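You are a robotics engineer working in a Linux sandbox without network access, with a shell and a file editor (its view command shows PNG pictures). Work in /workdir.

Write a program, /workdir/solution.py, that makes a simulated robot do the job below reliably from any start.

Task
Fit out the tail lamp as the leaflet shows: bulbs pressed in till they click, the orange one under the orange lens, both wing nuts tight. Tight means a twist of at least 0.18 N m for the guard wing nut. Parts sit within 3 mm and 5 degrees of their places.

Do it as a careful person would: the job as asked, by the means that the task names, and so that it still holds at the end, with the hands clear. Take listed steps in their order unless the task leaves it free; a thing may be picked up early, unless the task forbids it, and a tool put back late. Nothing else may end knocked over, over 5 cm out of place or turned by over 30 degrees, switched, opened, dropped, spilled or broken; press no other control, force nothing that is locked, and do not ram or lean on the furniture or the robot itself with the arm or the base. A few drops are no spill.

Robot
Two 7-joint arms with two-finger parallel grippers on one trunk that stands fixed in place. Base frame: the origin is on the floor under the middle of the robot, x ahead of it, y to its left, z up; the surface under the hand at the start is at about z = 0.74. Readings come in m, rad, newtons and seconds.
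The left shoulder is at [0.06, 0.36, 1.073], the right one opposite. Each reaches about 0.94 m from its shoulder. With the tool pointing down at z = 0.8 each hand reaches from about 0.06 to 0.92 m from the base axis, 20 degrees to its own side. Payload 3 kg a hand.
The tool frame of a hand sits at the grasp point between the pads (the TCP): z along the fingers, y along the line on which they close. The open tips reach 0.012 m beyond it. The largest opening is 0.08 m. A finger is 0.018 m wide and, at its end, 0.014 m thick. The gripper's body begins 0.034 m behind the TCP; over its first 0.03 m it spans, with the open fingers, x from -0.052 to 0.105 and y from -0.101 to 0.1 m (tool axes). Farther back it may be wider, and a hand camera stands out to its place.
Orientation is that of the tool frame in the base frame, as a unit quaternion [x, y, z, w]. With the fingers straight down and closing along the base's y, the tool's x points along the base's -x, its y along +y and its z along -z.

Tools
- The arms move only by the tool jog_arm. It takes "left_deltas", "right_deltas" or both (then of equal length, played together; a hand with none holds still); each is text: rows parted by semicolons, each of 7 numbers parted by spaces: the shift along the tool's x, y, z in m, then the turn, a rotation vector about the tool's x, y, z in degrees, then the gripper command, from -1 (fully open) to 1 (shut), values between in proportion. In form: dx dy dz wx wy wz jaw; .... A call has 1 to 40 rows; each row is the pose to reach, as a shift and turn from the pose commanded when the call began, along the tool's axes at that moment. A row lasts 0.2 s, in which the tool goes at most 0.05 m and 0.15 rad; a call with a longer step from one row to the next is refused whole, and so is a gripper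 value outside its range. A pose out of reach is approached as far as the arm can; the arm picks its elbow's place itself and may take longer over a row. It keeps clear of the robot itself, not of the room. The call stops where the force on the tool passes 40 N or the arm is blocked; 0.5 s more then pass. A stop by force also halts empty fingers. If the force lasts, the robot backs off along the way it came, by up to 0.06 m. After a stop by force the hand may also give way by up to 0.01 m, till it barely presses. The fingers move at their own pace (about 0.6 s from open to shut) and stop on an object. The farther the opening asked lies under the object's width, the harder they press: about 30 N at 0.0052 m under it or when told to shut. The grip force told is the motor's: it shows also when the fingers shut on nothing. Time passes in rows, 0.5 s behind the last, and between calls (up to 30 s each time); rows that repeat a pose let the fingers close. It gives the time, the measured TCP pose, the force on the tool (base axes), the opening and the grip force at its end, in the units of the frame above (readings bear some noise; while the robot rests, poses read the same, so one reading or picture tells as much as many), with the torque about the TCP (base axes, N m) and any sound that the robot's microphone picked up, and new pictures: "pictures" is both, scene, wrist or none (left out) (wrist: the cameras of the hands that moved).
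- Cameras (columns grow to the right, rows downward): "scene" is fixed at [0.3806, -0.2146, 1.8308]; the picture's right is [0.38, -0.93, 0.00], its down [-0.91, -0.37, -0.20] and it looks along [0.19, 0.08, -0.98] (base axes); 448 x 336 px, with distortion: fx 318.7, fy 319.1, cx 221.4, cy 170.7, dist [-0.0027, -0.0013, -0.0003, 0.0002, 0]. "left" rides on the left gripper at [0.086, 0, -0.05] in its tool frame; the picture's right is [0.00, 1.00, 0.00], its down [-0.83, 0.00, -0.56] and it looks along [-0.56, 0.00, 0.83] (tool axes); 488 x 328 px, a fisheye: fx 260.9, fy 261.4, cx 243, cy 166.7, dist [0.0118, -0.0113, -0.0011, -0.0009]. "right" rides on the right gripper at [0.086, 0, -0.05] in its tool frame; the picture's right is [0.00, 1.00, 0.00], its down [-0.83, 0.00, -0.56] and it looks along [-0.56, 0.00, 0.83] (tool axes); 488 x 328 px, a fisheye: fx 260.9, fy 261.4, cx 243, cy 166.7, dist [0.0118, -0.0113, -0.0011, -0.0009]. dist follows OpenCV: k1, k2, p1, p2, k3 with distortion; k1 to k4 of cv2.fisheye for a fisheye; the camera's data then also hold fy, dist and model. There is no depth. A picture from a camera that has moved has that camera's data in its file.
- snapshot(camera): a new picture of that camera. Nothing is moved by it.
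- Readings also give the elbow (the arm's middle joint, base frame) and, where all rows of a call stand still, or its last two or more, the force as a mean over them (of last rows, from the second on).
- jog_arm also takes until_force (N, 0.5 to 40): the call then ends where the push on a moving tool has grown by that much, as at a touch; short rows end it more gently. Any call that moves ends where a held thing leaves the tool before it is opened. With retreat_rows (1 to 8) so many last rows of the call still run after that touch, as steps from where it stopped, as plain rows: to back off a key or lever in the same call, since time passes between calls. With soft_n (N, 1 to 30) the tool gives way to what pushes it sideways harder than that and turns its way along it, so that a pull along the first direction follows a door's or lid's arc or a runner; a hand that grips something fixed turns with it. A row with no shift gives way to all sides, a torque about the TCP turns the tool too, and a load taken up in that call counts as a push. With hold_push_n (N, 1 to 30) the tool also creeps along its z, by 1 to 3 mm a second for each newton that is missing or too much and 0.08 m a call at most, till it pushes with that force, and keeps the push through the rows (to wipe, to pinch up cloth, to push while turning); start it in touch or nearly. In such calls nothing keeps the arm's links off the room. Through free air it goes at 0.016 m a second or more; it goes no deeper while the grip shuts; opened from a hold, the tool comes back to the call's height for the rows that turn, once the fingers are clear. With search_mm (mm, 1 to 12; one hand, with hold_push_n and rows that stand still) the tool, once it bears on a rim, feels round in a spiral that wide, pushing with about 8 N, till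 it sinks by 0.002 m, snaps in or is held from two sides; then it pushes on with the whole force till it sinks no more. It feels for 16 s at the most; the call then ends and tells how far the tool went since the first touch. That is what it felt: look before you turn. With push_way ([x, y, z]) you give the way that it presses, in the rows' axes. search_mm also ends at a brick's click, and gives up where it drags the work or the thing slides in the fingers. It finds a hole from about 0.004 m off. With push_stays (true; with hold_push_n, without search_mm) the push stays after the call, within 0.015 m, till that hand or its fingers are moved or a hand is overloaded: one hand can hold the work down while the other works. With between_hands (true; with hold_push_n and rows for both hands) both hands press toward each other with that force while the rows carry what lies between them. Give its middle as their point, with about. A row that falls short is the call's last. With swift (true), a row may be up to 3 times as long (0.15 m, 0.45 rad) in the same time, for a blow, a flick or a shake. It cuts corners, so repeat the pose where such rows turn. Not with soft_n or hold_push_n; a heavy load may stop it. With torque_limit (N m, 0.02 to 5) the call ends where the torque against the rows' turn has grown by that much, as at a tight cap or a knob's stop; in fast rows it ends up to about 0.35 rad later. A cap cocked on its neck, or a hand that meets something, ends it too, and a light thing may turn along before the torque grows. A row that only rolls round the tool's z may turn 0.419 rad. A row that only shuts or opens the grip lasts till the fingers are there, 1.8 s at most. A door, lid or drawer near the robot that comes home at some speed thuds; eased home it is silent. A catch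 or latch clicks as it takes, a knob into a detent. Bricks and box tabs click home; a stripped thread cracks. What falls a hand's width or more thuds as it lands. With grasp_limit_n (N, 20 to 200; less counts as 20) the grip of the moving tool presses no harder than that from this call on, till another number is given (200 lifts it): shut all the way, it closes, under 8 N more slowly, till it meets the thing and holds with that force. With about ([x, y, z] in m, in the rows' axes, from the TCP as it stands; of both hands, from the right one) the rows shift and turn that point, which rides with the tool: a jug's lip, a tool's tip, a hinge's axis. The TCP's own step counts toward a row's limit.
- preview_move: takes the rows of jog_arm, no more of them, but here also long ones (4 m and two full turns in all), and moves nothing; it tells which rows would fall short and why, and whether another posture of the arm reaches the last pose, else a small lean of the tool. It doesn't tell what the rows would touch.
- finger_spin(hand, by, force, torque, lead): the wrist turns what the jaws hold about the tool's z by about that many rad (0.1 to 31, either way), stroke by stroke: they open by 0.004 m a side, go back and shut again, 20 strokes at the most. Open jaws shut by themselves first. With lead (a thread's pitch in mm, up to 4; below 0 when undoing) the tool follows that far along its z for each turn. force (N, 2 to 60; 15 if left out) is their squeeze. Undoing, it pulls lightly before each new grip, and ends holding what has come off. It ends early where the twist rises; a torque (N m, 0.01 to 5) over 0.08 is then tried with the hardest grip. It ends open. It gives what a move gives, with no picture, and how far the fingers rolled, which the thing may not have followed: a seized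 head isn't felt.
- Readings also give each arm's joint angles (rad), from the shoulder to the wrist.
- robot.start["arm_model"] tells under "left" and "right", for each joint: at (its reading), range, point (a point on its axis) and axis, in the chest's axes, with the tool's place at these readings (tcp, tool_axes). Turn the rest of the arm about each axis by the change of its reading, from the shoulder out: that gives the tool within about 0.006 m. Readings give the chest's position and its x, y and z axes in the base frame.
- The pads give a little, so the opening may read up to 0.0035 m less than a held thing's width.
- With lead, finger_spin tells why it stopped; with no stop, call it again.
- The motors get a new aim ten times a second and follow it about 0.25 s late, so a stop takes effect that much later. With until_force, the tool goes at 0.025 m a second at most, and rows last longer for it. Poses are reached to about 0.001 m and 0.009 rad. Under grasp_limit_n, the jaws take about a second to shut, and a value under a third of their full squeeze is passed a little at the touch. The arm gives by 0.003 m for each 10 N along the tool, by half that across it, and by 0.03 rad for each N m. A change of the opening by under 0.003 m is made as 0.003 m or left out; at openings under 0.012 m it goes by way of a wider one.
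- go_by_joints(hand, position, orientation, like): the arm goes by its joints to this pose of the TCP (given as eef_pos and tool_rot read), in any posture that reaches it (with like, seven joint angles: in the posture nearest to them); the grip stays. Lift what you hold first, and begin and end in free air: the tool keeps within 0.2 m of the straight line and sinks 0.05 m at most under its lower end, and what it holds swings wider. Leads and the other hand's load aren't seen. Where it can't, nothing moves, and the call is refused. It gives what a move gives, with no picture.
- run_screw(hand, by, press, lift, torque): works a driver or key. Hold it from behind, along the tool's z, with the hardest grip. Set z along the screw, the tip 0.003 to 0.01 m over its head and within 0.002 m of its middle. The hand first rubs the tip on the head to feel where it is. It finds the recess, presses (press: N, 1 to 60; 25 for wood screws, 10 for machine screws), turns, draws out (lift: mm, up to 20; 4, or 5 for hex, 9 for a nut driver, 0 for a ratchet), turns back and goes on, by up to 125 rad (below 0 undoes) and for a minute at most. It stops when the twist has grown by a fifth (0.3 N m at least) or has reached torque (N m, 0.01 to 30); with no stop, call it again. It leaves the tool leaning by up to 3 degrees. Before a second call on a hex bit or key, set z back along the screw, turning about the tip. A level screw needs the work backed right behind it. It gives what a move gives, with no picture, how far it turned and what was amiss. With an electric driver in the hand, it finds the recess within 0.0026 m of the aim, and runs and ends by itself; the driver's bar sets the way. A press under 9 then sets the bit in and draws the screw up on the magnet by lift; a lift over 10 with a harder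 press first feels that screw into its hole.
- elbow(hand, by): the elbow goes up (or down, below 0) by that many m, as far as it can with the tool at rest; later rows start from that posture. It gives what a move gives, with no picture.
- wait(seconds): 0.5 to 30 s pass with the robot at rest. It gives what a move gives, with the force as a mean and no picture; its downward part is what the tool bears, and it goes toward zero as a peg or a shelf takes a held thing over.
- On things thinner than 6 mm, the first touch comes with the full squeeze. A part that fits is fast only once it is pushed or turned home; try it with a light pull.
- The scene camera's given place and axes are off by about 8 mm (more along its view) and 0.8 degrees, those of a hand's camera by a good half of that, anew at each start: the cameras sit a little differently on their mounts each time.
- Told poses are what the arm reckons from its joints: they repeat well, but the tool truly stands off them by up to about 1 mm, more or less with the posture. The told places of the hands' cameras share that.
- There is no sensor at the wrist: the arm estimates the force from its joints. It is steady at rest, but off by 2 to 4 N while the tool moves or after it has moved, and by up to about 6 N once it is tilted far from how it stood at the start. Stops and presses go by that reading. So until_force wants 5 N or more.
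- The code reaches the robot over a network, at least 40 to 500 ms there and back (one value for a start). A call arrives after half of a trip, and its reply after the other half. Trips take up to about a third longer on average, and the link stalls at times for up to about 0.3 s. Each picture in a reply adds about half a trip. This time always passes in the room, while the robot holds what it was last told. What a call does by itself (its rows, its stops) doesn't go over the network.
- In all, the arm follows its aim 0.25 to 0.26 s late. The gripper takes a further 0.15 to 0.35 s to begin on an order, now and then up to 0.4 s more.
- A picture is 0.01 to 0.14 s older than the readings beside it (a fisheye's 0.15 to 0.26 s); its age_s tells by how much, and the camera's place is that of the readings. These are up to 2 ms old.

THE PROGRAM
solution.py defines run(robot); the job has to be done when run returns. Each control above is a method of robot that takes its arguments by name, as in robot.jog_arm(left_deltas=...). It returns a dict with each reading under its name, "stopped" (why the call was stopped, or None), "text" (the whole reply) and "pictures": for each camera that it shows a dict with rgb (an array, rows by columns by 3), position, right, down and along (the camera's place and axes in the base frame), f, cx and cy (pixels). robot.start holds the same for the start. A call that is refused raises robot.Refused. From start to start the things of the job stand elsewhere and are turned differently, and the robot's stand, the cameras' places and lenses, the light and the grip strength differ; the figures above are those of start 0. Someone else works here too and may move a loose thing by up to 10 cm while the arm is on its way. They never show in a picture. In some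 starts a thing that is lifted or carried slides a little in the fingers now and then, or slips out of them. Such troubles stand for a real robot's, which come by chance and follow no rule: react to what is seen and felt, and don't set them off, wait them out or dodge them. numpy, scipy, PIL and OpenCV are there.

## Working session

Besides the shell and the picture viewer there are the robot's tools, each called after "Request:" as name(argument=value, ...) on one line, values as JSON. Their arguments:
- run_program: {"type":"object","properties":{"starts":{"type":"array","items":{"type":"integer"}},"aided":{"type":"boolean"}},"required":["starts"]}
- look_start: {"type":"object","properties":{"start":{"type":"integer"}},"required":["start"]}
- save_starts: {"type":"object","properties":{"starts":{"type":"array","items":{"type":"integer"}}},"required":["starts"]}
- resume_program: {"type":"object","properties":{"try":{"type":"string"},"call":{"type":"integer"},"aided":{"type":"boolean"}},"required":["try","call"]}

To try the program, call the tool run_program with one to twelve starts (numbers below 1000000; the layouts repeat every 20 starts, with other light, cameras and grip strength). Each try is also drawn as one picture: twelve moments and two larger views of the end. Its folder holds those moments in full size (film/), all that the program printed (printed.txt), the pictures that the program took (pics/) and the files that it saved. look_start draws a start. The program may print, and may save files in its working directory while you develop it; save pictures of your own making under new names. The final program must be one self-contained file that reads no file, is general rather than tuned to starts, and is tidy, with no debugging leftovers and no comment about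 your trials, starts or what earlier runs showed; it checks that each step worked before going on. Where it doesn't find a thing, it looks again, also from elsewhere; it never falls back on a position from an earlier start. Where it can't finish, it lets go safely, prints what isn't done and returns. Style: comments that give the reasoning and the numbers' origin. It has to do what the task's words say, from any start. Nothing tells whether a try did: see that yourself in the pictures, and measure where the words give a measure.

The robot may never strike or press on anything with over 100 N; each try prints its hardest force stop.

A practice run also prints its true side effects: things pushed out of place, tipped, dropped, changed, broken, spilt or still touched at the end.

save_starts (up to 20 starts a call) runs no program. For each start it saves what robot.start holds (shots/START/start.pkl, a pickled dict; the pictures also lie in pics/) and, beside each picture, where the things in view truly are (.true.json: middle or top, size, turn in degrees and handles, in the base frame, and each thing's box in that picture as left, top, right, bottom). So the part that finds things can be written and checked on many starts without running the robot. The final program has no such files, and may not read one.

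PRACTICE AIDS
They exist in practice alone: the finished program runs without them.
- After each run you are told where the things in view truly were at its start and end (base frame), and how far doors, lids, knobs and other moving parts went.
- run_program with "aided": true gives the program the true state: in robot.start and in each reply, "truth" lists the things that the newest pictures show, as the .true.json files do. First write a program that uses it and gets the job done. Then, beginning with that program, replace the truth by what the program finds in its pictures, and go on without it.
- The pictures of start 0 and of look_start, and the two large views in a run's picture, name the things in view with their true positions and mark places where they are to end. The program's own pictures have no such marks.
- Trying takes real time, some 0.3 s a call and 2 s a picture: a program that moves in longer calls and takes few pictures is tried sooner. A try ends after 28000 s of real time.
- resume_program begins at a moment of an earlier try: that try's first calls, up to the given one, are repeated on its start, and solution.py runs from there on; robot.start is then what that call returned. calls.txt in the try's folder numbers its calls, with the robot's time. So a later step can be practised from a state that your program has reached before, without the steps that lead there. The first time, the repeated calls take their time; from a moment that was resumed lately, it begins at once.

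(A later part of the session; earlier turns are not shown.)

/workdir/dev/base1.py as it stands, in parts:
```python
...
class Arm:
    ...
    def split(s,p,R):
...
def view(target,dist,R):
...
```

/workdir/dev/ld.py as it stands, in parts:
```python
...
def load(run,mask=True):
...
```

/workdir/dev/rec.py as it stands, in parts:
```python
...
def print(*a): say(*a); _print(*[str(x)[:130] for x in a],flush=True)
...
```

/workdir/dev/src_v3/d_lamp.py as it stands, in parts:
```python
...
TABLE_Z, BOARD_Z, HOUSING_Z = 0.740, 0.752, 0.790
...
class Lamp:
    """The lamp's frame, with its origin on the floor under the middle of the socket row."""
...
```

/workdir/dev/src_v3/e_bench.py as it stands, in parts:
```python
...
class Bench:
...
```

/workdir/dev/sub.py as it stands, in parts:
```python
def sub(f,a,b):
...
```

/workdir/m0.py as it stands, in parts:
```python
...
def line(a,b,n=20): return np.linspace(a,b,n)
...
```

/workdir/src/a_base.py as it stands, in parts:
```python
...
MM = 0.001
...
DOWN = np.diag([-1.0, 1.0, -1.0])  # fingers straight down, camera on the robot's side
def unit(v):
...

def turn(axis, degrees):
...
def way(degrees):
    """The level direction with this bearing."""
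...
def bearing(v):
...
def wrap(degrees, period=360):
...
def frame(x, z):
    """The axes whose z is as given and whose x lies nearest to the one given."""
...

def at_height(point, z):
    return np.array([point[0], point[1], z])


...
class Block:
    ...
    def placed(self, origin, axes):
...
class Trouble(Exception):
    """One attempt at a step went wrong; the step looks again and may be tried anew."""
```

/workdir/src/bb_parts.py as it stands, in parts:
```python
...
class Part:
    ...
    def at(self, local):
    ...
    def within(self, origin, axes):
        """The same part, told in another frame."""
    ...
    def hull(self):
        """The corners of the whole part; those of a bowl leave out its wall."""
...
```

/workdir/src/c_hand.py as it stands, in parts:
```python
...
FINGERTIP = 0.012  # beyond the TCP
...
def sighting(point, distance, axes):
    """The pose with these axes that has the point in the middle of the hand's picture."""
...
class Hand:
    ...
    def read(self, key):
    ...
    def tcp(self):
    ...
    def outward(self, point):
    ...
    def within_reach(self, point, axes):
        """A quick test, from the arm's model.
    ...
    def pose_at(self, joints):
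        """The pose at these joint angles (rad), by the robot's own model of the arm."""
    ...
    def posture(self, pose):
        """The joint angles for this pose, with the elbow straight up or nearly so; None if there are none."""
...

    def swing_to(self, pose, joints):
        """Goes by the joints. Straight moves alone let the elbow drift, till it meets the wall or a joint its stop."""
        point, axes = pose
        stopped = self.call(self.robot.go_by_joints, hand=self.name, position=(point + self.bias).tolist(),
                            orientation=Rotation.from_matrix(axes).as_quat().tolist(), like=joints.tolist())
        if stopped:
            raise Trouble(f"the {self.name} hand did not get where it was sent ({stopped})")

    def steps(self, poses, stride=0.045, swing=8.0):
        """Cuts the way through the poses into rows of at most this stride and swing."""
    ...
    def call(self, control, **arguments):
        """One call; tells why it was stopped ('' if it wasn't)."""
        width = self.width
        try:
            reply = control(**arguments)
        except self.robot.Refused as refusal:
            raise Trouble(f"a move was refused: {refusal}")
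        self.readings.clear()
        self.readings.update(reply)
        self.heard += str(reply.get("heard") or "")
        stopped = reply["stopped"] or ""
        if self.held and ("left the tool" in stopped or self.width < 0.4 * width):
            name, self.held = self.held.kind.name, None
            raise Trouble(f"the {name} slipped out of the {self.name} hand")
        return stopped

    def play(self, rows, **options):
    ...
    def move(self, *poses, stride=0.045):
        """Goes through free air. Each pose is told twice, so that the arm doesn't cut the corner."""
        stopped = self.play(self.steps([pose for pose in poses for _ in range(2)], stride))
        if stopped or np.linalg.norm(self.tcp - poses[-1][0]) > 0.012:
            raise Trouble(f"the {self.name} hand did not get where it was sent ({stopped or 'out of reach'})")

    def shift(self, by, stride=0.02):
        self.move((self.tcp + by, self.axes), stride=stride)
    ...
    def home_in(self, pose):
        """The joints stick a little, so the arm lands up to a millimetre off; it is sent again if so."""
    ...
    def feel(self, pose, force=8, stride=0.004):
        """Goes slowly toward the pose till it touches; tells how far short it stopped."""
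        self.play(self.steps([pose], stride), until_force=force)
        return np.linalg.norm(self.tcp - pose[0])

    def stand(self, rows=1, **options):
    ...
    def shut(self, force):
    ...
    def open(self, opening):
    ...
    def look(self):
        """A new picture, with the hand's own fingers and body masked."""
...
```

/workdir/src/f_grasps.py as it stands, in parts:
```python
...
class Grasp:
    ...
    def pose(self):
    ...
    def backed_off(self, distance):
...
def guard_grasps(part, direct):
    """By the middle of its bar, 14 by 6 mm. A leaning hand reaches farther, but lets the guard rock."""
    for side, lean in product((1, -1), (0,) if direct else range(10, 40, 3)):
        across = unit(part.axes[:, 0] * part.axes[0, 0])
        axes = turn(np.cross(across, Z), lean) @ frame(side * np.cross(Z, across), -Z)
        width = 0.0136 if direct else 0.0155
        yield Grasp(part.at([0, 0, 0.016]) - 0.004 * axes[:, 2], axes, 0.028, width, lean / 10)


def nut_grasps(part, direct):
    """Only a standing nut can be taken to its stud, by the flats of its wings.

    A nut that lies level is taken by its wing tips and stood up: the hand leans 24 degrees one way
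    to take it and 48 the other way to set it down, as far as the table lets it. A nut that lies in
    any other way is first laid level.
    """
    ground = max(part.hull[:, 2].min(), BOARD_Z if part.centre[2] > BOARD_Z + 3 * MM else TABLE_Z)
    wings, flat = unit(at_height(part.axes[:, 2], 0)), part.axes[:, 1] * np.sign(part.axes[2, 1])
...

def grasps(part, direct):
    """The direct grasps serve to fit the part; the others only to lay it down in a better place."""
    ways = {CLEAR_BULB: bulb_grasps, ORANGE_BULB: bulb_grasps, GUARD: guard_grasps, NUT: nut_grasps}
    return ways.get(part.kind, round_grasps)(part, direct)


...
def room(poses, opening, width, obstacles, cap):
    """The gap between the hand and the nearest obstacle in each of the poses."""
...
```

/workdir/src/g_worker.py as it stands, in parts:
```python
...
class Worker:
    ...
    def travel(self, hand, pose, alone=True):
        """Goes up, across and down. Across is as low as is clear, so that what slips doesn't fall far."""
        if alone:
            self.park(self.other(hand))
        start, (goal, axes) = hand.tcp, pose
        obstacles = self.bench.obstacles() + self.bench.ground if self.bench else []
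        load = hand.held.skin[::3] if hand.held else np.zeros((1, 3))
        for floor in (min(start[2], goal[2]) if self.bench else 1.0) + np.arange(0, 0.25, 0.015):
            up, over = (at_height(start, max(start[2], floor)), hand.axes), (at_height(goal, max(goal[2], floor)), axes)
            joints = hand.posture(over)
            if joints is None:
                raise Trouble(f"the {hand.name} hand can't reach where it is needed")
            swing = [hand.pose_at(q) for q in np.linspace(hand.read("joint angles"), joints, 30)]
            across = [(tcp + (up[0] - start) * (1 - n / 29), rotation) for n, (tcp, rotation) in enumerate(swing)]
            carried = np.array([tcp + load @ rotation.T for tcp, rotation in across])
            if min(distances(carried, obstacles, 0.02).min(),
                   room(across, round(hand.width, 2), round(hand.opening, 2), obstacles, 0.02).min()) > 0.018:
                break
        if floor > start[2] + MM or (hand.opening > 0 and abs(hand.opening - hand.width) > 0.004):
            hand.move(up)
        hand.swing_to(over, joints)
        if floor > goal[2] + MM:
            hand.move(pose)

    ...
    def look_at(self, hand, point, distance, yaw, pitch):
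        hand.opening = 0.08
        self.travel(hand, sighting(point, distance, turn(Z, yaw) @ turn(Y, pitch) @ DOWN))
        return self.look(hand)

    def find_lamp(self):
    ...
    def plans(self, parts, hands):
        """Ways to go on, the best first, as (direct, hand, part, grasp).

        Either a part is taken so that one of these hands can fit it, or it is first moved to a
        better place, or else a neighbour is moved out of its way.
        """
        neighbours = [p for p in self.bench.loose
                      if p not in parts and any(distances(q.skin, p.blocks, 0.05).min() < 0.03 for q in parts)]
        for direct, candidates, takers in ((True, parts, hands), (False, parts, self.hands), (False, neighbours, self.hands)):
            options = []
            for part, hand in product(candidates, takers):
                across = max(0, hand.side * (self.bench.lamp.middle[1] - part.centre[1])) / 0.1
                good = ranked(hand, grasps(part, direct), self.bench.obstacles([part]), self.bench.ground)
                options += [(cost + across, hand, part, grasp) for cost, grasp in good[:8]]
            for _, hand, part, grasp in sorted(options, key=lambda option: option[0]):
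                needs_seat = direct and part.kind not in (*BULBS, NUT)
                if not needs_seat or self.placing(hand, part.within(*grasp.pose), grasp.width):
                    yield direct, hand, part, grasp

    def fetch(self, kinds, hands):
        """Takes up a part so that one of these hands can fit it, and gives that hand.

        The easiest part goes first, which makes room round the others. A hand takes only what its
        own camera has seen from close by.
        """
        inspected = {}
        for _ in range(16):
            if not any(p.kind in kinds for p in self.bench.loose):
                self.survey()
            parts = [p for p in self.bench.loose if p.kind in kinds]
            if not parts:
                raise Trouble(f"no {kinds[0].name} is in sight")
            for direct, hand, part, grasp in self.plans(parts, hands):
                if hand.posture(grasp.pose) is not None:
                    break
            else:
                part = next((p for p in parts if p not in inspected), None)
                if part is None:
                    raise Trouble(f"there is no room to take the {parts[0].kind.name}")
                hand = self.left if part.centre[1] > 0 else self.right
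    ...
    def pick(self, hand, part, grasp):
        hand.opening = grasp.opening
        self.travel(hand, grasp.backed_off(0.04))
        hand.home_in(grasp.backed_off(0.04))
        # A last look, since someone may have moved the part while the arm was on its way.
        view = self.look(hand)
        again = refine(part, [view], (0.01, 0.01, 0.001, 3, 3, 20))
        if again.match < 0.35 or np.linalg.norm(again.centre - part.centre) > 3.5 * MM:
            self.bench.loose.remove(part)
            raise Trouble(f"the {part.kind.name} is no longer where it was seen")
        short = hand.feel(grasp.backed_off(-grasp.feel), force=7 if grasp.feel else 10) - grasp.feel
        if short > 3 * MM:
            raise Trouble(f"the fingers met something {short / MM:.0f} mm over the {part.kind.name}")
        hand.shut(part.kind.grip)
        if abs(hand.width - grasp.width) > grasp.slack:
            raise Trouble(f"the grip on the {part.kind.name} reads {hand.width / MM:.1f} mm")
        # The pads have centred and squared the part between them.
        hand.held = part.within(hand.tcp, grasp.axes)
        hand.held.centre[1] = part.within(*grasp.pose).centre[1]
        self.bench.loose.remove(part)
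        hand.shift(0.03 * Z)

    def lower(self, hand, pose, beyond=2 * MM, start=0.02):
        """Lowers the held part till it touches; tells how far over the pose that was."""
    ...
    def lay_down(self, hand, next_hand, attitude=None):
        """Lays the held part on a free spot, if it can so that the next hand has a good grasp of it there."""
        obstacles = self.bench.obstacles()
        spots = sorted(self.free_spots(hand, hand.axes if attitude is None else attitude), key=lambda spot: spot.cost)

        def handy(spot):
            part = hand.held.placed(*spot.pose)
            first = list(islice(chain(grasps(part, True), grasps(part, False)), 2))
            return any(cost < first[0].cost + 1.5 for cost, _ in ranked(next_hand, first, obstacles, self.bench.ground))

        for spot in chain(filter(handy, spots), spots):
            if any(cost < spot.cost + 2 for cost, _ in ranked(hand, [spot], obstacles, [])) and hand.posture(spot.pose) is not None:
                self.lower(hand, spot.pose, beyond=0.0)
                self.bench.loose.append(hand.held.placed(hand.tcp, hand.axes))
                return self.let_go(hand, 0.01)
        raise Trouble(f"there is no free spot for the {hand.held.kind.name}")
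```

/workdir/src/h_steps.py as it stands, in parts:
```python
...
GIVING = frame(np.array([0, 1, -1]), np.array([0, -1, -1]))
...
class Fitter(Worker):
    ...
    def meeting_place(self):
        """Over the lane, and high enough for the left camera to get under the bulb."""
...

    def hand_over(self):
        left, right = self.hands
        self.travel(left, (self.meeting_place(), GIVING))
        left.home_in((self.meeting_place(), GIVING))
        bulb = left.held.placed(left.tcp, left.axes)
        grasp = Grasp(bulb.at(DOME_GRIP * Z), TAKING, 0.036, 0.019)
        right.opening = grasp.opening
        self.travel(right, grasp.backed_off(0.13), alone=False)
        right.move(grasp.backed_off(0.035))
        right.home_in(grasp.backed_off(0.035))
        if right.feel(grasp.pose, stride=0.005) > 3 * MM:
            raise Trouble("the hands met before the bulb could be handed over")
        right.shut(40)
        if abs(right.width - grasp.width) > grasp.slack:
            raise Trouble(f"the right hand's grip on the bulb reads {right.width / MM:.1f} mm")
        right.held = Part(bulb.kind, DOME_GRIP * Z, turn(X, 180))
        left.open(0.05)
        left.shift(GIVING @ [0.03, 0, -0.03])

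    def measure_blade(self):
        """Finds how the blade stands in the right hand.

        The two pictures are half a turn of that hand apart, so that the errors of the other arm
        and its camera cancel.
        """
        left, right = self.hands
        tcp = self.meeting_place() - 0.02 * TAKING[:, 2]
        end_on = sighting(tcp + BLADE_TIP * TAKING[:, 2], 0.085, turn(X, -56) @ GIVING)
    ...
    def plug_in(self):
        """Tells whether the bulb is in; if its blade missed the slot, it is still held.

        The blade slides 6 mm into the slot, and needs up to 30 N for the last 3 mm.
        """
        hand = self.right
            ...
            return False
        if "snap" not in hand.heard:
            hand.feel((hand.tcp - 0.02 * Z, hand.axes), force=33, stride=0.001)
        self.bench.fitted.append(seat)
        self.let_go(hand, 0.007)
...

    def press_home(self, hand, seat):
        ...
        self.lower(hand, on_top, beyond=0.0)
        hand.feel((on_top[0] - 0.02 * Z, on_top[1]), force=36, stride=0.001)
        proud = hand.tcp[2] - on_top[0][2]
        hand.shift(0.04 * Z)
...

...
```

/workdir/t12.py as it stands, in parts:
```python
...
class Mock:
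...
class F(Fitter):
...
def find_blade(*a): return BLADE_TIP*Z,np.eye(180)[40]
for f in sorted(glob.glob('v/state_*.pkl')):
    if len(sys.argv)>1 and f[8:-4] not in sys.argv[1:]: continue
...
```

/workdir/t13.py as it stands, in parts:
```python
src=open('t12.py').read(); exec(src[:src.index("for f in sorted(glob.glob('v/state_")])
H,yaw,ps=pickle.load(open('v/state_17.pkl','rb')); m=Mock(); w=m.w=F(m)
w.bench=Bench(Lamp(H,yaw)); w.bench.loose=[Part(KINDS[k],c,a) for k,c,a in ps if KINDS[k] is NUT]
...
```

```bash
cd /workdir && cat > t15.py <<'EOF'
src=open('t12.py').read(); exec(src[:src.index("for f in sorted(glob.glob('v/state_")])
H,yaw,ps=pickle.load(open('v/state_17.pkl','rb')); m=Mock(); w=m.w=F(m); w.bench=Bench(Lamp(H,yaw))
h=w.left; print(np.degrees(h.model['range']).round().tolist()); print(np.degrees(w.right.model['range']).round().tolist())
g=h.posture((w.meeting_place(),GIVING)); print(w.meeting_place(),np.degrees(g).round())
for q0 in ([10,22,0,141,1,17,95],[17,23,-1,138,2,19,88],[20,18,-1,149,2,13,63]):
    P=np.array([h.pose_at(q)[0] for q in np.linspace(np.radians(q0),g,9)]); print(P.T.round(3))
EOF
python3 t15.py; for s in 0 1 5 9 17; do awk '$3=="l" && $4==99' runs/024_start$s/joints.txt | grep -B1 -E "0\.(9[56][0-9]*) *\] j" | grep -v "^--" | cut -c1-100 | head -6; echo; done; sed -n 120,126p runs/024_start5/joints.txt | cut -c1-120
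```

```text
[[-164.0, 164.0], [-99.0, 99.0], [-164.0, 164.0], [6.0, 174.0], [-164.0, 164.0], [-33.0, 179.0], [-209.0, 119.0]]
[[-164.0, 164.0], [-99.0, 99.0], [-164.0, 164.0], [6.0, 174.0], [-164.0, 164.0], [-33.0, 179.0], [-209.0, 119.0]]
[0.543 0.    0.96 ] [  31.   13.    0.  125.   71.   40. -116.]
[[0.527 0.537 0.545 0.55  0.553 0.554 0.552 0.549 0.543]
 [0.278 0.255 0.229 0.198 0.163 0.125 0.085 0.043 0.   ]
 [0.785 0.8   0.816 0.834 0.853 0.875 0.9   0.928 0.96 ]]
[[0.532 0.539 0.544 0.547 0.549 0.549 0.548 0.546 0.543]
 [0.226 0.208 0.186 0.161 0.132 0.102 0.069 0.035 0.   ]
 [0.789 0.804 0.82  0.838 0.857 0.878 0.902 0.929 0.96 ]]
[[0.468 0.484 0.498 0.509 0.519 0.527 0.533 0.539 0.543]
 [0.222 0.208 0.189 0.166 0.138 0.108 0.074 0.037 0.   ]
 [0.786 0.799 0.814 0.831 0.85  0.871 0.897 0.926 0.96 ]]
45 72 l 99 [0.484 0.09  0.812] j [ 30.  20.   0. 140. -35.  12. -22.] el [0.22 0.27 1.34] []
51 82 l 99 [ 0.492 -0.001  0.961] j [  32.    7.    2.  133.   75.   36. -118.] el [0.16 0.29 1.38] 
83 145 l 99 [0.628 0.401 0.796] j [  -7.   30.    2.  122.   -2.   28. -184.] el [0.29 0.38 1.3 ] []
88 154 l 99 [ 0.492 -0.001  0.96 ] j [  31.    7.    4.  133.   75.   37. -118.] el [0.16 0.29 1.38]
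136 243 l 99 [0.478 0.169 0.796] j [  21.   19.    3.  144.   -3.   17. -178.] el [0.23 0.29 1.35] [
141 252 l 99 [ 0.492 -0.001  0.96 ] j [  30.    7.    4.  133.   75.   37. -118.] el [0.16 0.29 1.38

45 69 l 99 [0.491 0.257 0.796] j [ 14.  17.  -1. 147.   1.  16.   8.] el [0.23 0.32 1.35] []
52 80 l 99 [0.494 0.001 0.96 ] j [  30.    7.    4.  133.   75.   37. -118.] el [0.16 0.29 1.38] []
82 135 l 99 [0.485 0.144 0.796] j [ 27.  20.  -0. 141.   0.  19.  42.] el [0.23 0.28 1.34] []
87 145 l 99 [0.494 0.002 0.96 ] j [  31.    7.    4.  133.   76.   37. -118.] el [0.16 0.29 1.38] []
115 197 l 99 [0.631 0.262 0.808] j [ 10.  30.   0. 120.  -0.  30.  -8.] el [0.28 0.32 1.31] []
124 210 l 99 [0.494 0.    0.96 ] j [  31.    7.    3.  133.   75.   37. -118.] el [0.16 0.29 1.38] [

45 76 l 99 [0.634 0.336 0.808] j [  3.  29.  -0. 122.  -0.  29.  -8.] el [0.28 0.35 1.31] []
50 87 l 99 [ 0.544 -0.     0.96 ] j [  29.   13.    2.  125.   71.   40. -116.] el [0.19 0.28 1.36] 
153 261 l 99 [0.525 0.294 0.796] j [  7.  20.   1. 142.  -1.  18. -90.] el [0.24 0.34 1.34] []
159 271 l 99 [ 0.544 -0.001  0.96 ] j [  29.   13.    2.  125.   71.   40. -116.] el [0.19 0.28 1.36
210 363 l 99 [0.518 0.289 0.796] j [  9.  19.   0. 143.   0.  18.   7.] el [0.24 0.33 1.34] []
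217 375 l 99 [ 0.544 -0.001  0.96 ] j [  29.   13.    2.  125.   70.   40. -115.] el [0.19 0.28 1.36

45 66 l 99 [0.628 0.302 0.808] j [  5.  29.   1. 122.  -1.  29. -62.] el [0.28 0.34 1.31] []
50 74 l 99 [ 0.492 -0.002  0.96 ] j [  34.    7.    0.  133.   76.   37. -118.] el [0.16 0.29 1.38] 
84 134 l 99 [0.492 0.213 0.796] j [ 18.  19.   1. 145.  -1.  17. -83.] el [0.23 0.3  1.35] []
90 142 l 99 [ 0.492 -0.002  0.96 ] j [  35.    7.    0.  133.   75.   37. -118.] el [0.16 0.29 1.38]
182 280 l 99 [0.467 0.202 0.796] j [ 19.  17.   2. 148.  -1.  16. -39.] el [0.22 0.3  1.35] []
190 291 l 99 [ 0.492 -0.002  0.96 ] j [  34.    7.    1.  133.   76.   37. -118.] el [0.16 0.29 1.38

78 126 l 99 [0.519 0.217 0.796] j [ 17.  21.   0. 140.  -1.  19. -42.] el [0.24 0.3  1.34] []
83 135 l 99 [0.542 0.    0.96 ] j [  29.   13.    2.  125.   71.   39. -116.] el [0.19 0.28 1.36] []
172 284 l 99 [0.52  0.296 0.796] j [  6.  19.   2. 143.  -2.  18. -52.] el [0.24 0.34 1.34] []
177 293 l 99 [ 0.543 -0.001  0.961] j [  29.   13.    2.  125.   71.   40. -116.] el [0.19 0.28 1.36

166 282 r 2 [ 0.542 -0.045  0.997] j [  20.    6.    6.  129.   65.   44. -113.] el [ 0.16 -0.31  1.38] []
167 283 r 2 [ 0.544 -0.045  0.998] j [  20.    6.    6.  128.   65.   44. -113.] el [ 0.16 -0.31  1.38] []
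168 284 r 2 [ 0.542 -0.045  0.996] j [  20.    6.    6.  129.   65.   44. -113.] el [ 0.16 -0.31  1.38] []
169 286 r 7 [ 0.544 -0.02   0.972] j [  21.   10.    7.  127.   68.   40. -115.] el [ 0.18 -0.3   1.37] []
170 288 r 1 [ 0.544 -0.02   0.972] j [  21.   10.    8.  127.   68.   41. -115.] el [ 0.18 -0.3   1.37] []
171 289 l 1 [ 0.543 -0.001  0.96 ] j [  29.   13.    2.  125.   71.   39. -116.] el [0.19 0.28 1.36] []
172 291 l 4 [0.543 0.042 0.96 ] j [  26.   10.    0.  129.   70.   42. -118.] el [0.18 0.3  1.37] []
```

```bash
cd /workdir && cat > t16.py <<'EOF'
import re,glob,numpy as np
for f in sorted(glob.glob('runs/024_*/joints.txt')):
    last={}; big=[]
    for l in open(f):
        p=l.split(); j=np.array(re.search(r' j \[(.*?)\]',l).group(1).split(),float); h=p[2]
        if p[3]=='99' and h in last:
            d=np.abs(j-last[h][0]); 
            if d.max()>165: big.append((int(d.max()),int(d.argmax()),int(p[1])-last[h][1]))
        last[h]=(j,int(p[1]))
    print(f[5:16],sorted(big)[::-1][:12])
EOF
python3 t16.py; for s in 1 5 9 17; do echo; cut -c1-170 runs/024_start$s/log.txt | sed -n '/== set_in guard/,/== start_nut/p' | head -16; done
```

```text
024_start0/ [(233, 6, 7), (228, 6, 6), (222, 6, 6), (171, 6, 5), (167, 6, 11)]
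024_start1/ [(230, 6, 7), (187, 6, 5), (180, 6, 5), (175, 6, 5), (174, 6, 5), (173, 6, 5)]
024_start12 []
024_start17 [(187, 6, 6), (170, 6, 5), (167, 6, 5)]
024_start5/ [(185, 6, 6), (166, 6, 4)]
024_start9/ [(210, 6, 6), (191, 6, 6), (190, 6, 6), (183, 6, 5)]

[  709 1015] == set_in guard call 462
[  714 1021]   inspect right ['guard at [ 0.8216 -0.0804  0.771 ] tilt 0 m0.79 | err [ 1.6 -0.4  0. ] true tilt 0 yaw -90.0']
[  714 1021]   pick right guard call 467 tcp [ 0.8209 -0.0804  0.7909] lean 10 open 28 w 16 cost 1.0 feel 0
[  728 1035]     shut right 0.0149 27.0 z 0.7909 F [-1.5, 1.0, 1.4]
[  729 1039]   lay_down right guard lean False call 477
[  740 1053]     lowered right over 6.1 xy err [0.5 0.2] at [ 0.4227 -0.08    0.7795]
[  750 1061]   inspect left ['guard at [ 0.4246 -0.0798  0.759 ] tilt 0 m0.88 | err [-0.4 -0.8  0. ] true tilt 0 yaw -90.0']
[  750 1061]   pick left guard call 492 tcp [ 0.4246 -0.0798  0.779 ] lean 0 open 28 w 14 cost 0.0 feel 0
[  759 1069]     shut left 0.0139 26.8 z 0.7789 F [-1.0, -1.3, 0.4]
[  765 1077]     hold moved [ 0.5  0.4 -1.4] 0.4 deg guard at [ 0.6036 -0.0794  0.8552] tilt 1 m0.77 | err [-0.4 -0.4  1.2] true tilt 1 yaw -90.0
[  770 1087]     lowered left over 17.4 xy err [1.1 0.2] at [ 0.6034 -0.0802  0.8339]
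[  773 1114]     push {'hold_push_n': 6, 'search_mm': 3} tcp [ 0.6028 -0.0818  0.8439] F [-0.1, -2.2, -1.3] w 0.0139
[  781 1192]     push {'hold_push_n': 6, 'search_mm': 3} tcp [ 0.6021 -0.0808  0.8336] F [-1.2, 0.2, -1.9] w 0.0139
[  783 1204]     confirm off [-1.4 -0.8  5.6] guard at [ 0.602  -0.0809  0.8196] tilt 2 m0.41 | err [-0.  -0.9  5.6] true tilt 0 yaw -89.0
[  783 1204] == start_nut  call 513

[  752 1101] == set_in guard call 460
[  758 1106]   inspect right ['guard at [ 0.873  -0.0286  0.771 ] tilt 0 m0.83 | err [3.  1.4 0. ] true tilt 0 yaw -90.0']
[  758 1106]   pick right guard call 465 tcp [ 0.8708 -0.0286  0.7903] lean 34 open 28 w 16 cost 3.4 feel 0
[  768 1123]     shut right 0.0164 26.9 z 0.7900 F [-1.2, 0.0, -0.5]
[  770 1128]   lay_down right guard lean False call 471
[  778 1136]     lowered right over -0.2 xy err [0.7 0.4] at [0.4715 0.0894 0.7787]
[  790 1146]   inspect left ['guard at [0.4746 0.089  0.759 ] tilt 0 m0.80 | err [-0.4  0.   0. ] true tilt 0 yaw -90.0']
[  790 1146]   pick left guard call 483 tcp [0.4746 0.089  0.779 ] lean 0 open 28 w 14 cost 0.0 feel 0
[  800 1154]     shut left 0.0136 26.9 z 0.7784 F [0.3, -2.2, 2.0]
[  806 1162]     hold moved [ 0.2  0.6 -0.3] 0.1 deg guard at [ 0.6539 -0.0296  0.8549] tilt 0 m0.85 | err [-0.1  0.4  0.9] true tilt 0 yaw -90.0
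[  812 1173]     lowered left over 16.7 xy err [0.5 0.1] at [ 0.6534 -0.0305  0.8334]
[  816 1217]     push {'hold_push_n': 6, 'search_mm': 3} tcp [ 0.6534 -0.0304  0.8334] F [-0.4, -2.4, -2.1] w 0.0136
[  819 1227]     confirm off [ 0.2 -0.8  6.4] guard at [ 0.6536 -0.0308  0.8204] tilt 1 m0.41 | err [-0.4 -0.8  6.4] true tilt 0 yaw -90.0
[  819 1227] == start_nut  call 502

[  709 1244] == set_in guard call 484
[  719 1252]   inspect right ['guard at [ 0.82   -0.0774  0.771 ] tilt 0 m0.81 | err [0.  2.6 0. ] true tilt 0 yaw -90.0']
[  719 1252]   pick right guard call 490 tcp [ 0.8194 -0.0774  0.7909] lean 10 open 28 w 16 cost 1.0 feel 0
[  729 1262]     shut right 0.0147 30.7 z 0.7915 F [-0.6, 1.0, 2.4]
[  730 1266]   lay_down right guard lean False call 497
[  742 1283]     lowered right over 4.6 xy err [0.6 0.1] at [ 0.4222 -0.0783  0.7804]
[  752 1293]   inspect left ['guard at [ 0.4246 -0.079   0.759 ] tilt 0 m0.63 | err [-0.4  1.   0. ] true tilt 0 yaw -90.0']
[  760 1300]   inspect right ['guard at [ 0.4244 -0.0797  0.759 ] tilt 0 m0.74 | err [-0.6  0.3  0. ] true tilt 0 yaw -90.0']
[  760 1300]   pick right guard call 519 tcp [ 0.4244 -0.0797  0.779 ] lean 0 open 28 w 14 cost 0.0 feel 0
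[  767 1308]     shut right 0.0138 30.8 z 0.7797 F [-1.7, -2.0, 2.5]
[  772 1316]     hold moved [-0.2  0.3 -1.5] 1.3 deg guard at [ 0.6025 -0.0786  0.8559] tilt 1 m0.86 | err [-0.5  0.4  1.9] true tilt 1 yaw -90.0
[  778 1336]     lowered right over -0.3 xy err [-0.5  0.6] at [ 0.6029 -0.0786  0.8347]
[  781 1351]     confirm off [-1.   0.9  1.7] guard at [ 0.602  -0.0778  0.8157] tilt 0 m0.58 | err [-1.   1.2  1.7] true tilt 0 yaw -90.0
[  781 1351] == start_nut  call 537

[  698 1022] == set_in guard call 446
[  702 1027]   inspect right ['guard at [ 0.8726 -0.0289  0.771 ] tilt 0 m0.83 | err [2.6 1.1 0. ] true tilt 0 yaw -90.0']
[  702 1027]   pick right guard call 451 tcp [ 0.8704 -0.0289  0.7903] lean 34 open 28 w 16 cost 3.4 feel 0
[  715 1041]     shut right 0.0166 40.0 z 0.7903 F [0.1, -0.6, 0.4]
[  716 1046]   lay_down right guard lean False call 460
[  728 1057]     lowered right over -0.3 xy err [ 0.3 -0.2] at [0.422  0.0906 0.7785]
[  740 1068]   inspect left ['guard at [0.4256 0.0894 0.759 ] tilt 0 m0.83 | err [0.6 0.4 0. ] true tilt 0 yaw -90.0']
[  740 1068]   pick left guard call 476 tcp [0.4256 0.0894 0.779 ] lean 0 open 28 w 14 cost 0.0 feel 0
[  750 1075]     shut left 0.0137 39.7 z 0.7788 F [-0.1, 0.4, 0.2]
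[  756 1084]     hold moved [-0.6 -0.4 -1. ] 0.2 deg guard at [ 0.6531 -0.0303  0.8552] tilt 0 m0.82 | err [ 1.1 -0.3  1.2] true tilt 0 yaw -90.0
[  760 1094]     lowered left over 16.4 xy err [ 0.2 -0.2] at [ 0.6538 -0.0302  0.8338]
[  765 1155]     push {'hold_push_n': 6, 'search_mm': 3} tcp [ 0.6547 -0.0298  0.8336] F [0.8, 0.1, -1.6] w 0.0137
[  767 1170]     confirm off [ 0.2 -0.6  6. ] guard at [ 0.654  -0.0304  0.82  ] tilt 1 m0.41 | err [ 1.  -0.4  6. ] true tilt 0 yaw -90.0
[  767 1170] == start_nut  call 493
```

```bash
cd /workdir && for s in 0 1 5 9 17; do echo "-- $s"; sed '/== start_nut/,$d' runs/024_start$s/log.txt | grep -E "pressed|push|stopped|heard|LOST|missing \[\(|elbow" | grep -v "heard snap" | cut -c13-130 | head -12; done; for s in 0 1 5 9 17; do sed '/== set_in guard/,$d' runs/024_start$s/log.txt | grep -E "lowered" | awk '{for(i=1;i<=NF;i++) if($i=="over") printf "%s ",$(i+1)}'; echo; done; grep -h "hold moved" runs/024_start[01]/log.txt | cut -c17-170 | head -18
```

```text
-- 0
     pressed [0.6031 0.0136 0.8028] F [-1.0, -1.7, 1.8]
     pressed [0.6029 0.0965 0.803 ] F [-1.6, 0.2, 1.3]
     pressed [ 0.6033 -0.0712  0.8028] F [-0.6, -0.5, 1.0]
     pressed [ 0.6037 -0.1546  0.803 ] F [1.2, -1.9, -2.0]
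     push {'hold_push_n': 6, 'search_mm': 3} tcp [ 0.6035 -0.0697  0.8119] F [0.1, -0.1, 0.2] w 0.056
    stopped: stopped in row 3 (left hand): the force on the tool passed its limit at 40 N (the readings are from after
     push {'hold_push_n': 6, 'search_mm': 3} tcp [ 0.6036 -0.0291  0.8328] F [1.2, -0.5, -3.0] w 0.0136
-- 1
     pressed [ 0.6033 -0.0377  0.8021] F [-1.9, 0.9, 3.0]
     pressed [ 0.6032 -0.1214  0.8027] F [-1.8, -0.1, 1.6]
     pressed [0.6033 0.0475 0.7993] F [-9.5, -7.2, 26.6]
     pressed [ 0.6034 -0.2056  0.802 ] F [-1.6, 0.8, 5.1]
     push {'hold_push_n': 6, 'search_mm': 3} tcp [ 0.6017 -0.037   0.8112] F [-0.5, -0.1, 0.2] w 0.0557
     push {'hold_push_n': 6, 'search_mm': 3} tcp [ 0.6028 -0.0818  0.8439] F [-0.1, -2.2, -1.3] w 0.0139
     push {'hold_push_n': 6, 'search_mm': 3} tcp [ 0.6021 -0.0808  0.8336] F [-1.2, 0.2, -1.9] w 0.0139
-- 5
     pressed [0.6534 0.0137 0.8025] F [-12.1, -7.8, 30.0]
     pressed [ 0.6548 -0.0719  0.8024] F [-2.9, -0.3, 4.4]
     pressed [ 0.6538 -0.1543  0.8025] F [-2.3, -1.9, 4.1]
     push {'hold_push_n': 6, 'search_mm': 3} tcp [ 0.6545 -0.0717  0.8118] F [-0.8, -1.6, 1.1] w 0.056
     push {'hold_push_n': 6, 'search_mm': 3} tcp [ 0.6534 -0.0304  0.8334] F [-0.4, -2.4, -2.1] w 0.0136
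-- 9
     push {'hold_push_n': 10, 'search_mm': 3} tcp [0.6031 0.0484 0.8047] F [-1.4, -1.4, 2.8] w 0.0189
     pressed [0.6023 0.0485 0.8005] F [-0.8, 0.8, -2.9]
     pressed [ 0.603  -0.0351  0.801 ] F [-12.8, -7.6, 25.3]
 survey missing [('wing nut', 2)] call 175
     pressed [ 0.6042 -0.121   0.8031] F [-1.2, -0.4, 2.4]
     pressed [ 0.6029 -0.2043  0.8031] F [0.0, -0.1, 1.3]
     push {'hold_push_n': 6, 'search_mm': 3} tcp [0.5999 0.0468 0.8046] F [0.9, 0.1, 1.4] w 0.0563
     push {'hold_push_n': 6, 'search_mm': 3} tcp [ 0.6038 -0.1198  0.811 ] F [0.2, -1.9, 0.9] w 0.0563
     push {'hold_push_n': 6, 'search_mm': 3} tcp [ 0.6031 -0.2041  0.8108] F [-0.1, -1.8, 0.2] w 0.0563
-- 17
     pressed [0.6544 0.0119 0.8032] F [-2.0, 0.3, 3.7]
     pressed [ 0.6535 -0.072   0.803 ] F [-3.6, -1.9, 5.1]
     push {'hold_push_n': 6, 'search_mm': 3} tcp [ 0.6522 -0.1567  0.8047] F [-1.7, 0.9, 1.0] w 0.0569
     push {'hold_push_n': 6, 'search_mm': 3} tcp [ 0.6547 -0.0298  0.8336] F [0.8, 0.1, -1.6] w 0.0137
-7.4 -7.6 0.2 -7.8 0.3 -7.5 0.5 1.0 0.4 0.4 0.3 0.2 0.3 4.3 0.2 
-7.1 -7.3 -8.0 -7.4 0.7 0.0 0.2 5.1 0.6 0.2 -0.6 
-7.7 0.1 -0.1 -8.3 -0.0 -8.1 0.4 0.9 0.2 0.1 0.4 3.9 0.2 -0.9 
-1.7 -3.4 0.4 -7.6 0.5 -7.6 11.2 0.2 0.9 1.0 -0.4 0.1 3.2 3.6 
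0.0 -7.9 0.4 -0.3 -8.1 -0.1 0.3 0.4 0.2 1.1 10.4 0.6 0.4 0.6 -1.3 
 hold moved [ 1.5  0.6 -1.5] 0.3 deg bowl at [0.6023 0.0956 0.8304] tilt 0 m0.85 | err [-0.7 -0.4  1.4] true tilt 0 yaw 166.0
 hold moved [ 2.   0.4 -1.2] 0.2 deg bowl at [0.6013 0.0133 0.8308] tilt 0 m0.84 | err [-0.7 -0.7  0.8] true tilt 0 yaw 114.0
 hold moved [ 2.4  0.3 -1.6] 0.5 deg bowl at [ 0.6012 -0.0722  0.8307] tilt 0 m0.71 | err [-0.8 -1.2  1.7] true tilt 0 yaw 91.0
 hold moved [ 1.9  0.6 -1.6] 0.3 deg bowl at [ 0.6011 -0.1563  0.8306] tilt 0 m0.70 | err [-0.9 -1.3  1.6] true tilt 0 yaw 26.0
 hold moved [ 0.2 -0.5  0.7] 1.0 deg white lens at [ 0.6027 -0.1545  0.8403] tilt 1 m0.68 | err [-0.3  1.5 -0.7] true tilt 0 yaw -87.0
 hold moved [0.4 0.4 0.5] 1.2 deg red lens at [0.6029 0.012  0.8405] tilt 1 m0.60 | err [-0.1  1.  -0.5] true tilt 0 yaw -82.0
 hold moved [ 0.4 -0.4  1. ] 2.9 deg red lens at [ 0.6018 -0.0726  0.8409] tilt 3 m0.86 | err [-0.2  1.4 -1.1] true tilt 0 yaw 160.0
 hold moved [0.  0.9 1.2] 2.5 deg orange lens at [0.6027 0.0978 0.8402] tilt 3 m0.49 | err [-0.3  0.8 -0.8] true tilt 0 yaw 21.0
 hold moved [ 0.2 -0.8 -0.9] 0.2 deg guard at [ 0.602  -0.0285  0.8555] tilt 0 m0.83 | err [0.  0.5 1.5] true tilt 0 yaw -90.0
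 hold moved [ 1.1 -0.1 -1.2] 0.3 deg bowl at [0.604  0.0448 0.8307] tilt 0 m0.77 | err [-1.  -1.2  0.7] true tilt 0 yaw 102.0
 hold moved [ 1.  -0.3 -0.9] 0.7 deg bowl at [ 0.6026 -0.0387  0.8301] tilt 1 m0.79 | err [-0.4 -1.7  1.1] true tilt 1 yaw 48.0
 hold moved [-0.2 -0.1 -0.8] 0.7 deg bowl at [ 0.6042 -0.1221  0.8295] tilt 1 m0.53 | err [ 0.2 -0.1  0.5] true tilt 0 yaw 2.0
 hold moved [-0.9  0.5 -0. ] 1.3 deg red lens at [ 0.6041 -0.0389  0.8404] tilt 1 m0.66 | err [0.1 0.1 0.4] true tilt 1 yaw -177.0
 hold moved [-0.1 -0.3  0.4] 3.3 deg red lens at [ 0.6044 -0.1218  0.8417] tilt 3 m0.67 | err [ 0.4  0.2 -0.3] true tilt 0 yaw -92.0
 hold moved [1.  0.4 0.1] 1.4 deg white lens at [ 0.6042 -0.2051  0.8404] tilt 1 m0.75 | err [-0.8 -0.1 -0.6] true tilt 0 yaw -101.0
 hold moved [-1.6 -0.2  3.7] 5.7 deg orange lens at [0.6043 0.0463 0.837 ] tilt 5 m0.52 | err [ 1.3  1.3 -4. ] true tilt 1 yaw -77.0
 hold moved [ 0.5  0.4 -1.4] 0.4 deg guard at [ 0.6036 -0.0794  0.8552] tilt 1 m0.77 | err [-0.4 -0.4  1.2] true tilt 1 yaw -90.0
```

```bash
cd /workdir && cp -r src dev/src_v4 && cat > /tmp/e.py <<'EOF'
exec(open('dev/sub.py').read())
sub('a_base.py','''    """One attempt at a step went wrong; the step looks again and may be tried anew."""
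''','''    """One attempt at a step went wrong; the step looks again and may be tried anew."""


class Refusal(Trouble):
    """The robot would not make a move, and stands as before."""
''')
sub('a_base.py','''def at_height(point, z):''','''def across(v, line):
    """How far v reaches square to the line."""
    return np.linalg.norm(np.cross(v, unit(line)))


def at_height(point, z):''')
sub('c_hand.py','''    def swing_to(self, pose, joints):
        """Goes by the joints. Straight moves alone let the elbow drift, till it meets the wall or a joint its stop."""
        point, axes = pose
        stopped = self.call(self.robot.go_by_joints, hand=self.name, position=(point + self.bias).tolist(),
                            orientation=Rotation.from_matrix(axes).as_quat().tolist(), like=joints.tolist())
        if stopped:
''','''    def swing_to(self, pose, joints, halvings=2):
        """Goes by the joints: straight moves alone let the elbow drift, till it meets the wall.

        Where the robot finds no way, it is given the same way in halves.
        """
        point, axes = pose
        try:
            stopped = self.call(self.robot.go_by_joints, hand=self.name, position=(point + self.bias).tolist(),
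                                orientation=Rotation.from_matrix(axes).as_quat().tolist(), like=joints.tolist())
        except Refusal:
            if not halvings:
                raise
            midway = (self.read("joint angles") + joints) / 2
            self.swing_to(self.pose_at(midway), midway, halvings - 1)
            return self.swing_to(pose, joints, halvings - 1)
        if stopped:
''')
sub('c_hand.py','raise Trouble(f"a move was refused: {refusal}")','raise Refusal(f"a move was refused: {refusal}")')
sub('c_hand.py','''        stopped = self.play(self.steps([pose for pose in poses for _ in range(2)], stride))
        if stopped or np.linalg.norm(self.tcp - poses[-1][0]) > 0.012:
''','''        stopped = self.play(self.steps([pose for pose in poses for _ in range(2)], stride))
        if not stopped and np.linalg.norm(self.tcp - poses[-1][0]) > 0.004:
            stopped = self.play(self.steps(poses[-1:] * 2, stride))  # a load had bent the arm at the start
        if stopped or np.linalg.norm(self.tcp - poses[-1][0]) > 0.008:
''')
sub('c_hand.py','''        """Goes slowly toward the pose till it touches; tells how far short it stopped."""
        self.play(self.steps([pose], stride), until_force=force)
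        return np.linalg.norm(self.tcp - pose[0])
''','''        """Goes toward the pose till it touches, the last 6 mm slowly; tells how far short it stopped."""
        point, axes = pose
        rest = [(point + unit(self.tcp - point) * mm * MM, axes) for mm in (6, 4.5, 3, 1.5, 0)]
        self.play(self.steps(rest, stride), until_force=force)
        return np.linalg.norm(self.tcp - point)

    def press(self):
        """Presses down till something snaps or the robot's limit of 40 N is near, and eases off again.

        The arm gives by 0.3 mm for each newton, so each step adds 7 N at most.
        """
        start, asked = self.tcp[2], 0.0
        while asked < 0.02 and "snap" not in self.heard and self.read("contact_force")[2] < 34:
            if self.play([(self.tcp - 2 * MM * Z, self.axes)]):
                return
            asked += 2 * MM
        self.play([(at_height(self.tcp, 2 * self.tcp[2] - start + asked), self.axes)])
''')
sub('h_steps.py','''        if "snap" not in hand.heard:
            hand.feel((hand.tcp - 0.02 * Z, hand.axes), force=33, stride=0.001)
''','''        hand.press()
''')
sub('h_steps.py','''        hand.feel((on_top[0] - 0.02 * Z, on_top[1]), force=36, stride=0.001)
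''','''        hand.press()
''')
sub('g_worker.py','''        hand.opening = 0.08
        self.travel(hand, sighting(point, distance, turn(Z, yaw) @ turn(Y, pitch) @ DOWN))
        return self.look(hand)
''','''        """Where the arm is too short for that look, the hand leans outward."""
        axes = turn(Z, yaw) @ turn(Y, pitch) @ DOWN
        poses = [sighting(point, distance, turn(way(hand.outward(point) - 90), lean) @ axes) for lean in range(0, 50, 10)]
        hand.opening = 0.08
        self.travel(hand, next((pose for pose in poses if hand.within_reach(*pose)), poses[0]))
        return self.look(hand)
''')
sub('g_worker.py','''        if again.match < 0.35 or np.linalg.norm(again.centre - part.centre) > 3.5 * MM:''','''        if again.match < 0.35 or across(again.centre - part.centre, part.centre - view.place) > 2.5 * MM:''')
sub('g_worker.py','''            across = [(tcp + (up[0] - start) * (1 - n / 29), rotation) for n, (tcp, rotation) in enumerate(swing)]
            carried = np.array([tcp + load @ rotation.T for tcp, rotation in across])''','''            swing = [(tcp + (up[0] - start) * (1 - n / 29), rotation) for n, (tcp, rotation) in enumerate(swing)]
            carried = np.array([tcp + load @ rotation.T for tcp, rotation in swing])''')
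sub('g_worker.py','room(across, round','room(swing, round')
sub('g_worker.py','''                across = max(0,''','''                far_side = max(0,''')
sub('g_worker.py','cost + across,','cost + far_side,')
sub('f_grasps.py','''        across = unit(part.axes[:, 0] * part.axes[0, 0])
        axes = turn(np.cross(across, Z), lean) @ frame(side * np.cross(Z, across), -Z)''','''        outward = unit(part.axes[:, 0] * part.axes[0, 0])
        axes = turn(np.cross(outward, Z), lean) @ frame(side * np.cross(Z, outward), -Z)''')
# fetch with a condition
sub('g_worker.py','def fetch(self, kinds, hands):','def fetch(self, kinds, hands, wanted=lambda part: True):')
sub('g_worker.py','''            parts = [p for p in self.bench.loose if p.kind in kinds]
            if not parts:
                raise Trouble(f"no {kinds[0].name} is in sight")''','''            parts = [p for p in self.bench.loose if p.kind in kinds and wanted(p)]
            if not parts:
                raise Trouble(f"no {kinds[0].name} lies as it is needed")''')
sub('g_worker.py','self.lower(hand, spot.pose, beyond=0.0)','self.lower(hand, spot.pose, beyond=MM)')
s=open('src/f_grasps.py').read()
a=s.index('def nut_grasps'); b=s.index('def grasps(part, direct)')
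s=s[:a]+'''def standing(nut):
    return nut.tilt < 30


def nut_grasps(part, direct):
    """A standing nut is taken by the flats of its wings, and goes to its stud.

    A nut on its side is pinched between base and wings, and goes to the other hand; the left wrist
    can only offer it with the wings toward the tool's -y. All other grasps serve to lay it so.
    """
    if standing(part):
        for side in (1, -1):
            yield Grasp(part.centre + 0.013 * Z, frame(side * part.axes[:, 0], -Z), 0.016, 0.003)
        return
    ground = max(part.hull[:, 2].min(), BOARD_Z if part.centre[2] > BOARD_Z + 3 * MM else TABLE_Z)
    wings = unit(at_height(part.axes[:, 2], 0))

    def reaching(point, axes):
        """The TCP that has the point in line with the fingers, whose lowest edge is 1 mm over the ground."""
        height = ground + MM + 0.009 * abs(axes[2, 0]) - FINGERTIP * axes[2, 2]
        return point + axes[:, 2] * (height - point[2]) / axes[2, 2]

    if direct:
        for lean in (0, 9, -9, 18, -18):
            axes = frame(np.cross(wings, Z), -Z) @ turn(Y, lean)
            if abs(part.tilt - 90) < 12 and abs(axes[:, 2] @ part.axes[:, 0]) < 0.4:
                yield Grasp(reaching(part.centre - MM * wings, axes), axes, 0.028, 0.0173, abs(lean) / 9, 1.5 * MM)
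        return
    if part.tilt > 102 and abs(part.axes[2, 0]) < 0.17:  # on both wing tips: it is tipped onto its side
        for side, lean in product((1, -1), (16, 0)):
            axes = frame(side * wings, -Z) @ turn(Y, -lean * side)
            attitude = turn(np.cross(wings, Z), part.tilt - 85) @ axes
            yield Grasp(reaching(part.at(0.0023 * Z), axes), axes, 0.040, 0.031, 1 - lean / 16, 3 * MM, 0, attitude)
    for yaw, lean, aside in product(bearing(wings) + np.arange(0, 360, 15), (0, 8, 16, 24), (0, 5, -5)):
        axes = frame(way(yaw), -Z) @ turn(Y, -lean)
        span = (part.corners - part.centre) @ axes[:, 1]
        middle = part.centre + axes[:, 1] * (span.max() + span.min()) / 2 + aside * MM * way(yaw)
        askew = abs(wrap(yaw - bearing(wings) - 90, 180))
        cost = 4 + lean / 8 + askew / 5 + abs(aside) / 3
        yield Grasp(reaching(middle, axes), axes, round(np.ptp(span) + 0.009, 3), 0.020, cost, 0.014)


'''+s[b:]
open('src/f_grasps.py','w').write(s)

s=open('src/h_steps.py').read()
a=s.index('    def hand_over(self):'); b=s.index('    def measure_blade')
s=s[:a]+'''    def hand_over(self, giving, point, axes, width):
        """Passes a part from left to right. `point` and `axes` tell the right hand's pose in the part's frame."""
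        left, right = self.hands
        self.travel(left, (self.meeting_place(), giving))
        left.home_in((self.meeting_place(), giving))
        part = left.held.placed(left.tcp, left.axes)
        grasp = Grasp(part.at(point), part.axes @ axes, width + 0.012, width)
        right.opening = grasp.opening
        self.travel(right, grasp.backed_off(0.13), alone=False)
        right.move(grasp.backed_off(0.035))
        right.home_in(grasp.backed_off(0.035))
        if right.feel(grasp.pose, stride=0.005) > 3 * MM:
            raise Trouble(f"the hands met before the {part.kind.name} could be handed over")
        right.shut(40)
        if abs(right.width - grasp.width) > grasp.slack:
            raise Trouble(f"the right hand's grip on the {part.kind.name} reads {right.width / MM:.1f} mm")
        right.held = part.within(*grasp.pose)
        left.open(left.width + 0.012)
        left.shift(-0.045 * left.axes[:, 2])

'''+s[b:]
open('src/h_steps.py','w').write(s)
EOF
python3 /tmp/e.py; grep -n "hand_over\|GIVING\|TAKING" src/*.py
```

```text
src/h_steps.py:6:GIVING = frame(np.array([0, 1, -1]), np.array([0, -1, -1]))
src/h_steps.py:7:TAKING = frame(np.array([0, -1, -1]), np.array([0, 1, -1]))
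src/h_steps.py:44:        self.hand_over()
src/h_steps.py:55:    def hand_over(self, giving, point, axes, width):
src/h_steps.py:82:        tcp = self.meeting_place() - 0.02 * TAKING[:, 2]
src/h_steps.py:83:        end_on = sighting(tcp + BLADE_TIP * TAKING[:, 2], 0.085, turn(X, -56) @ GIVING)
src/h_steps.py:87:            self.travel(right, (tcp, TAKING))
src/h_steps.py:89:        right.move((tcp, TAKING))
src/h_steps.py:93:            right.roll(tcp, TAKING @ turn(Z, start), by)
```

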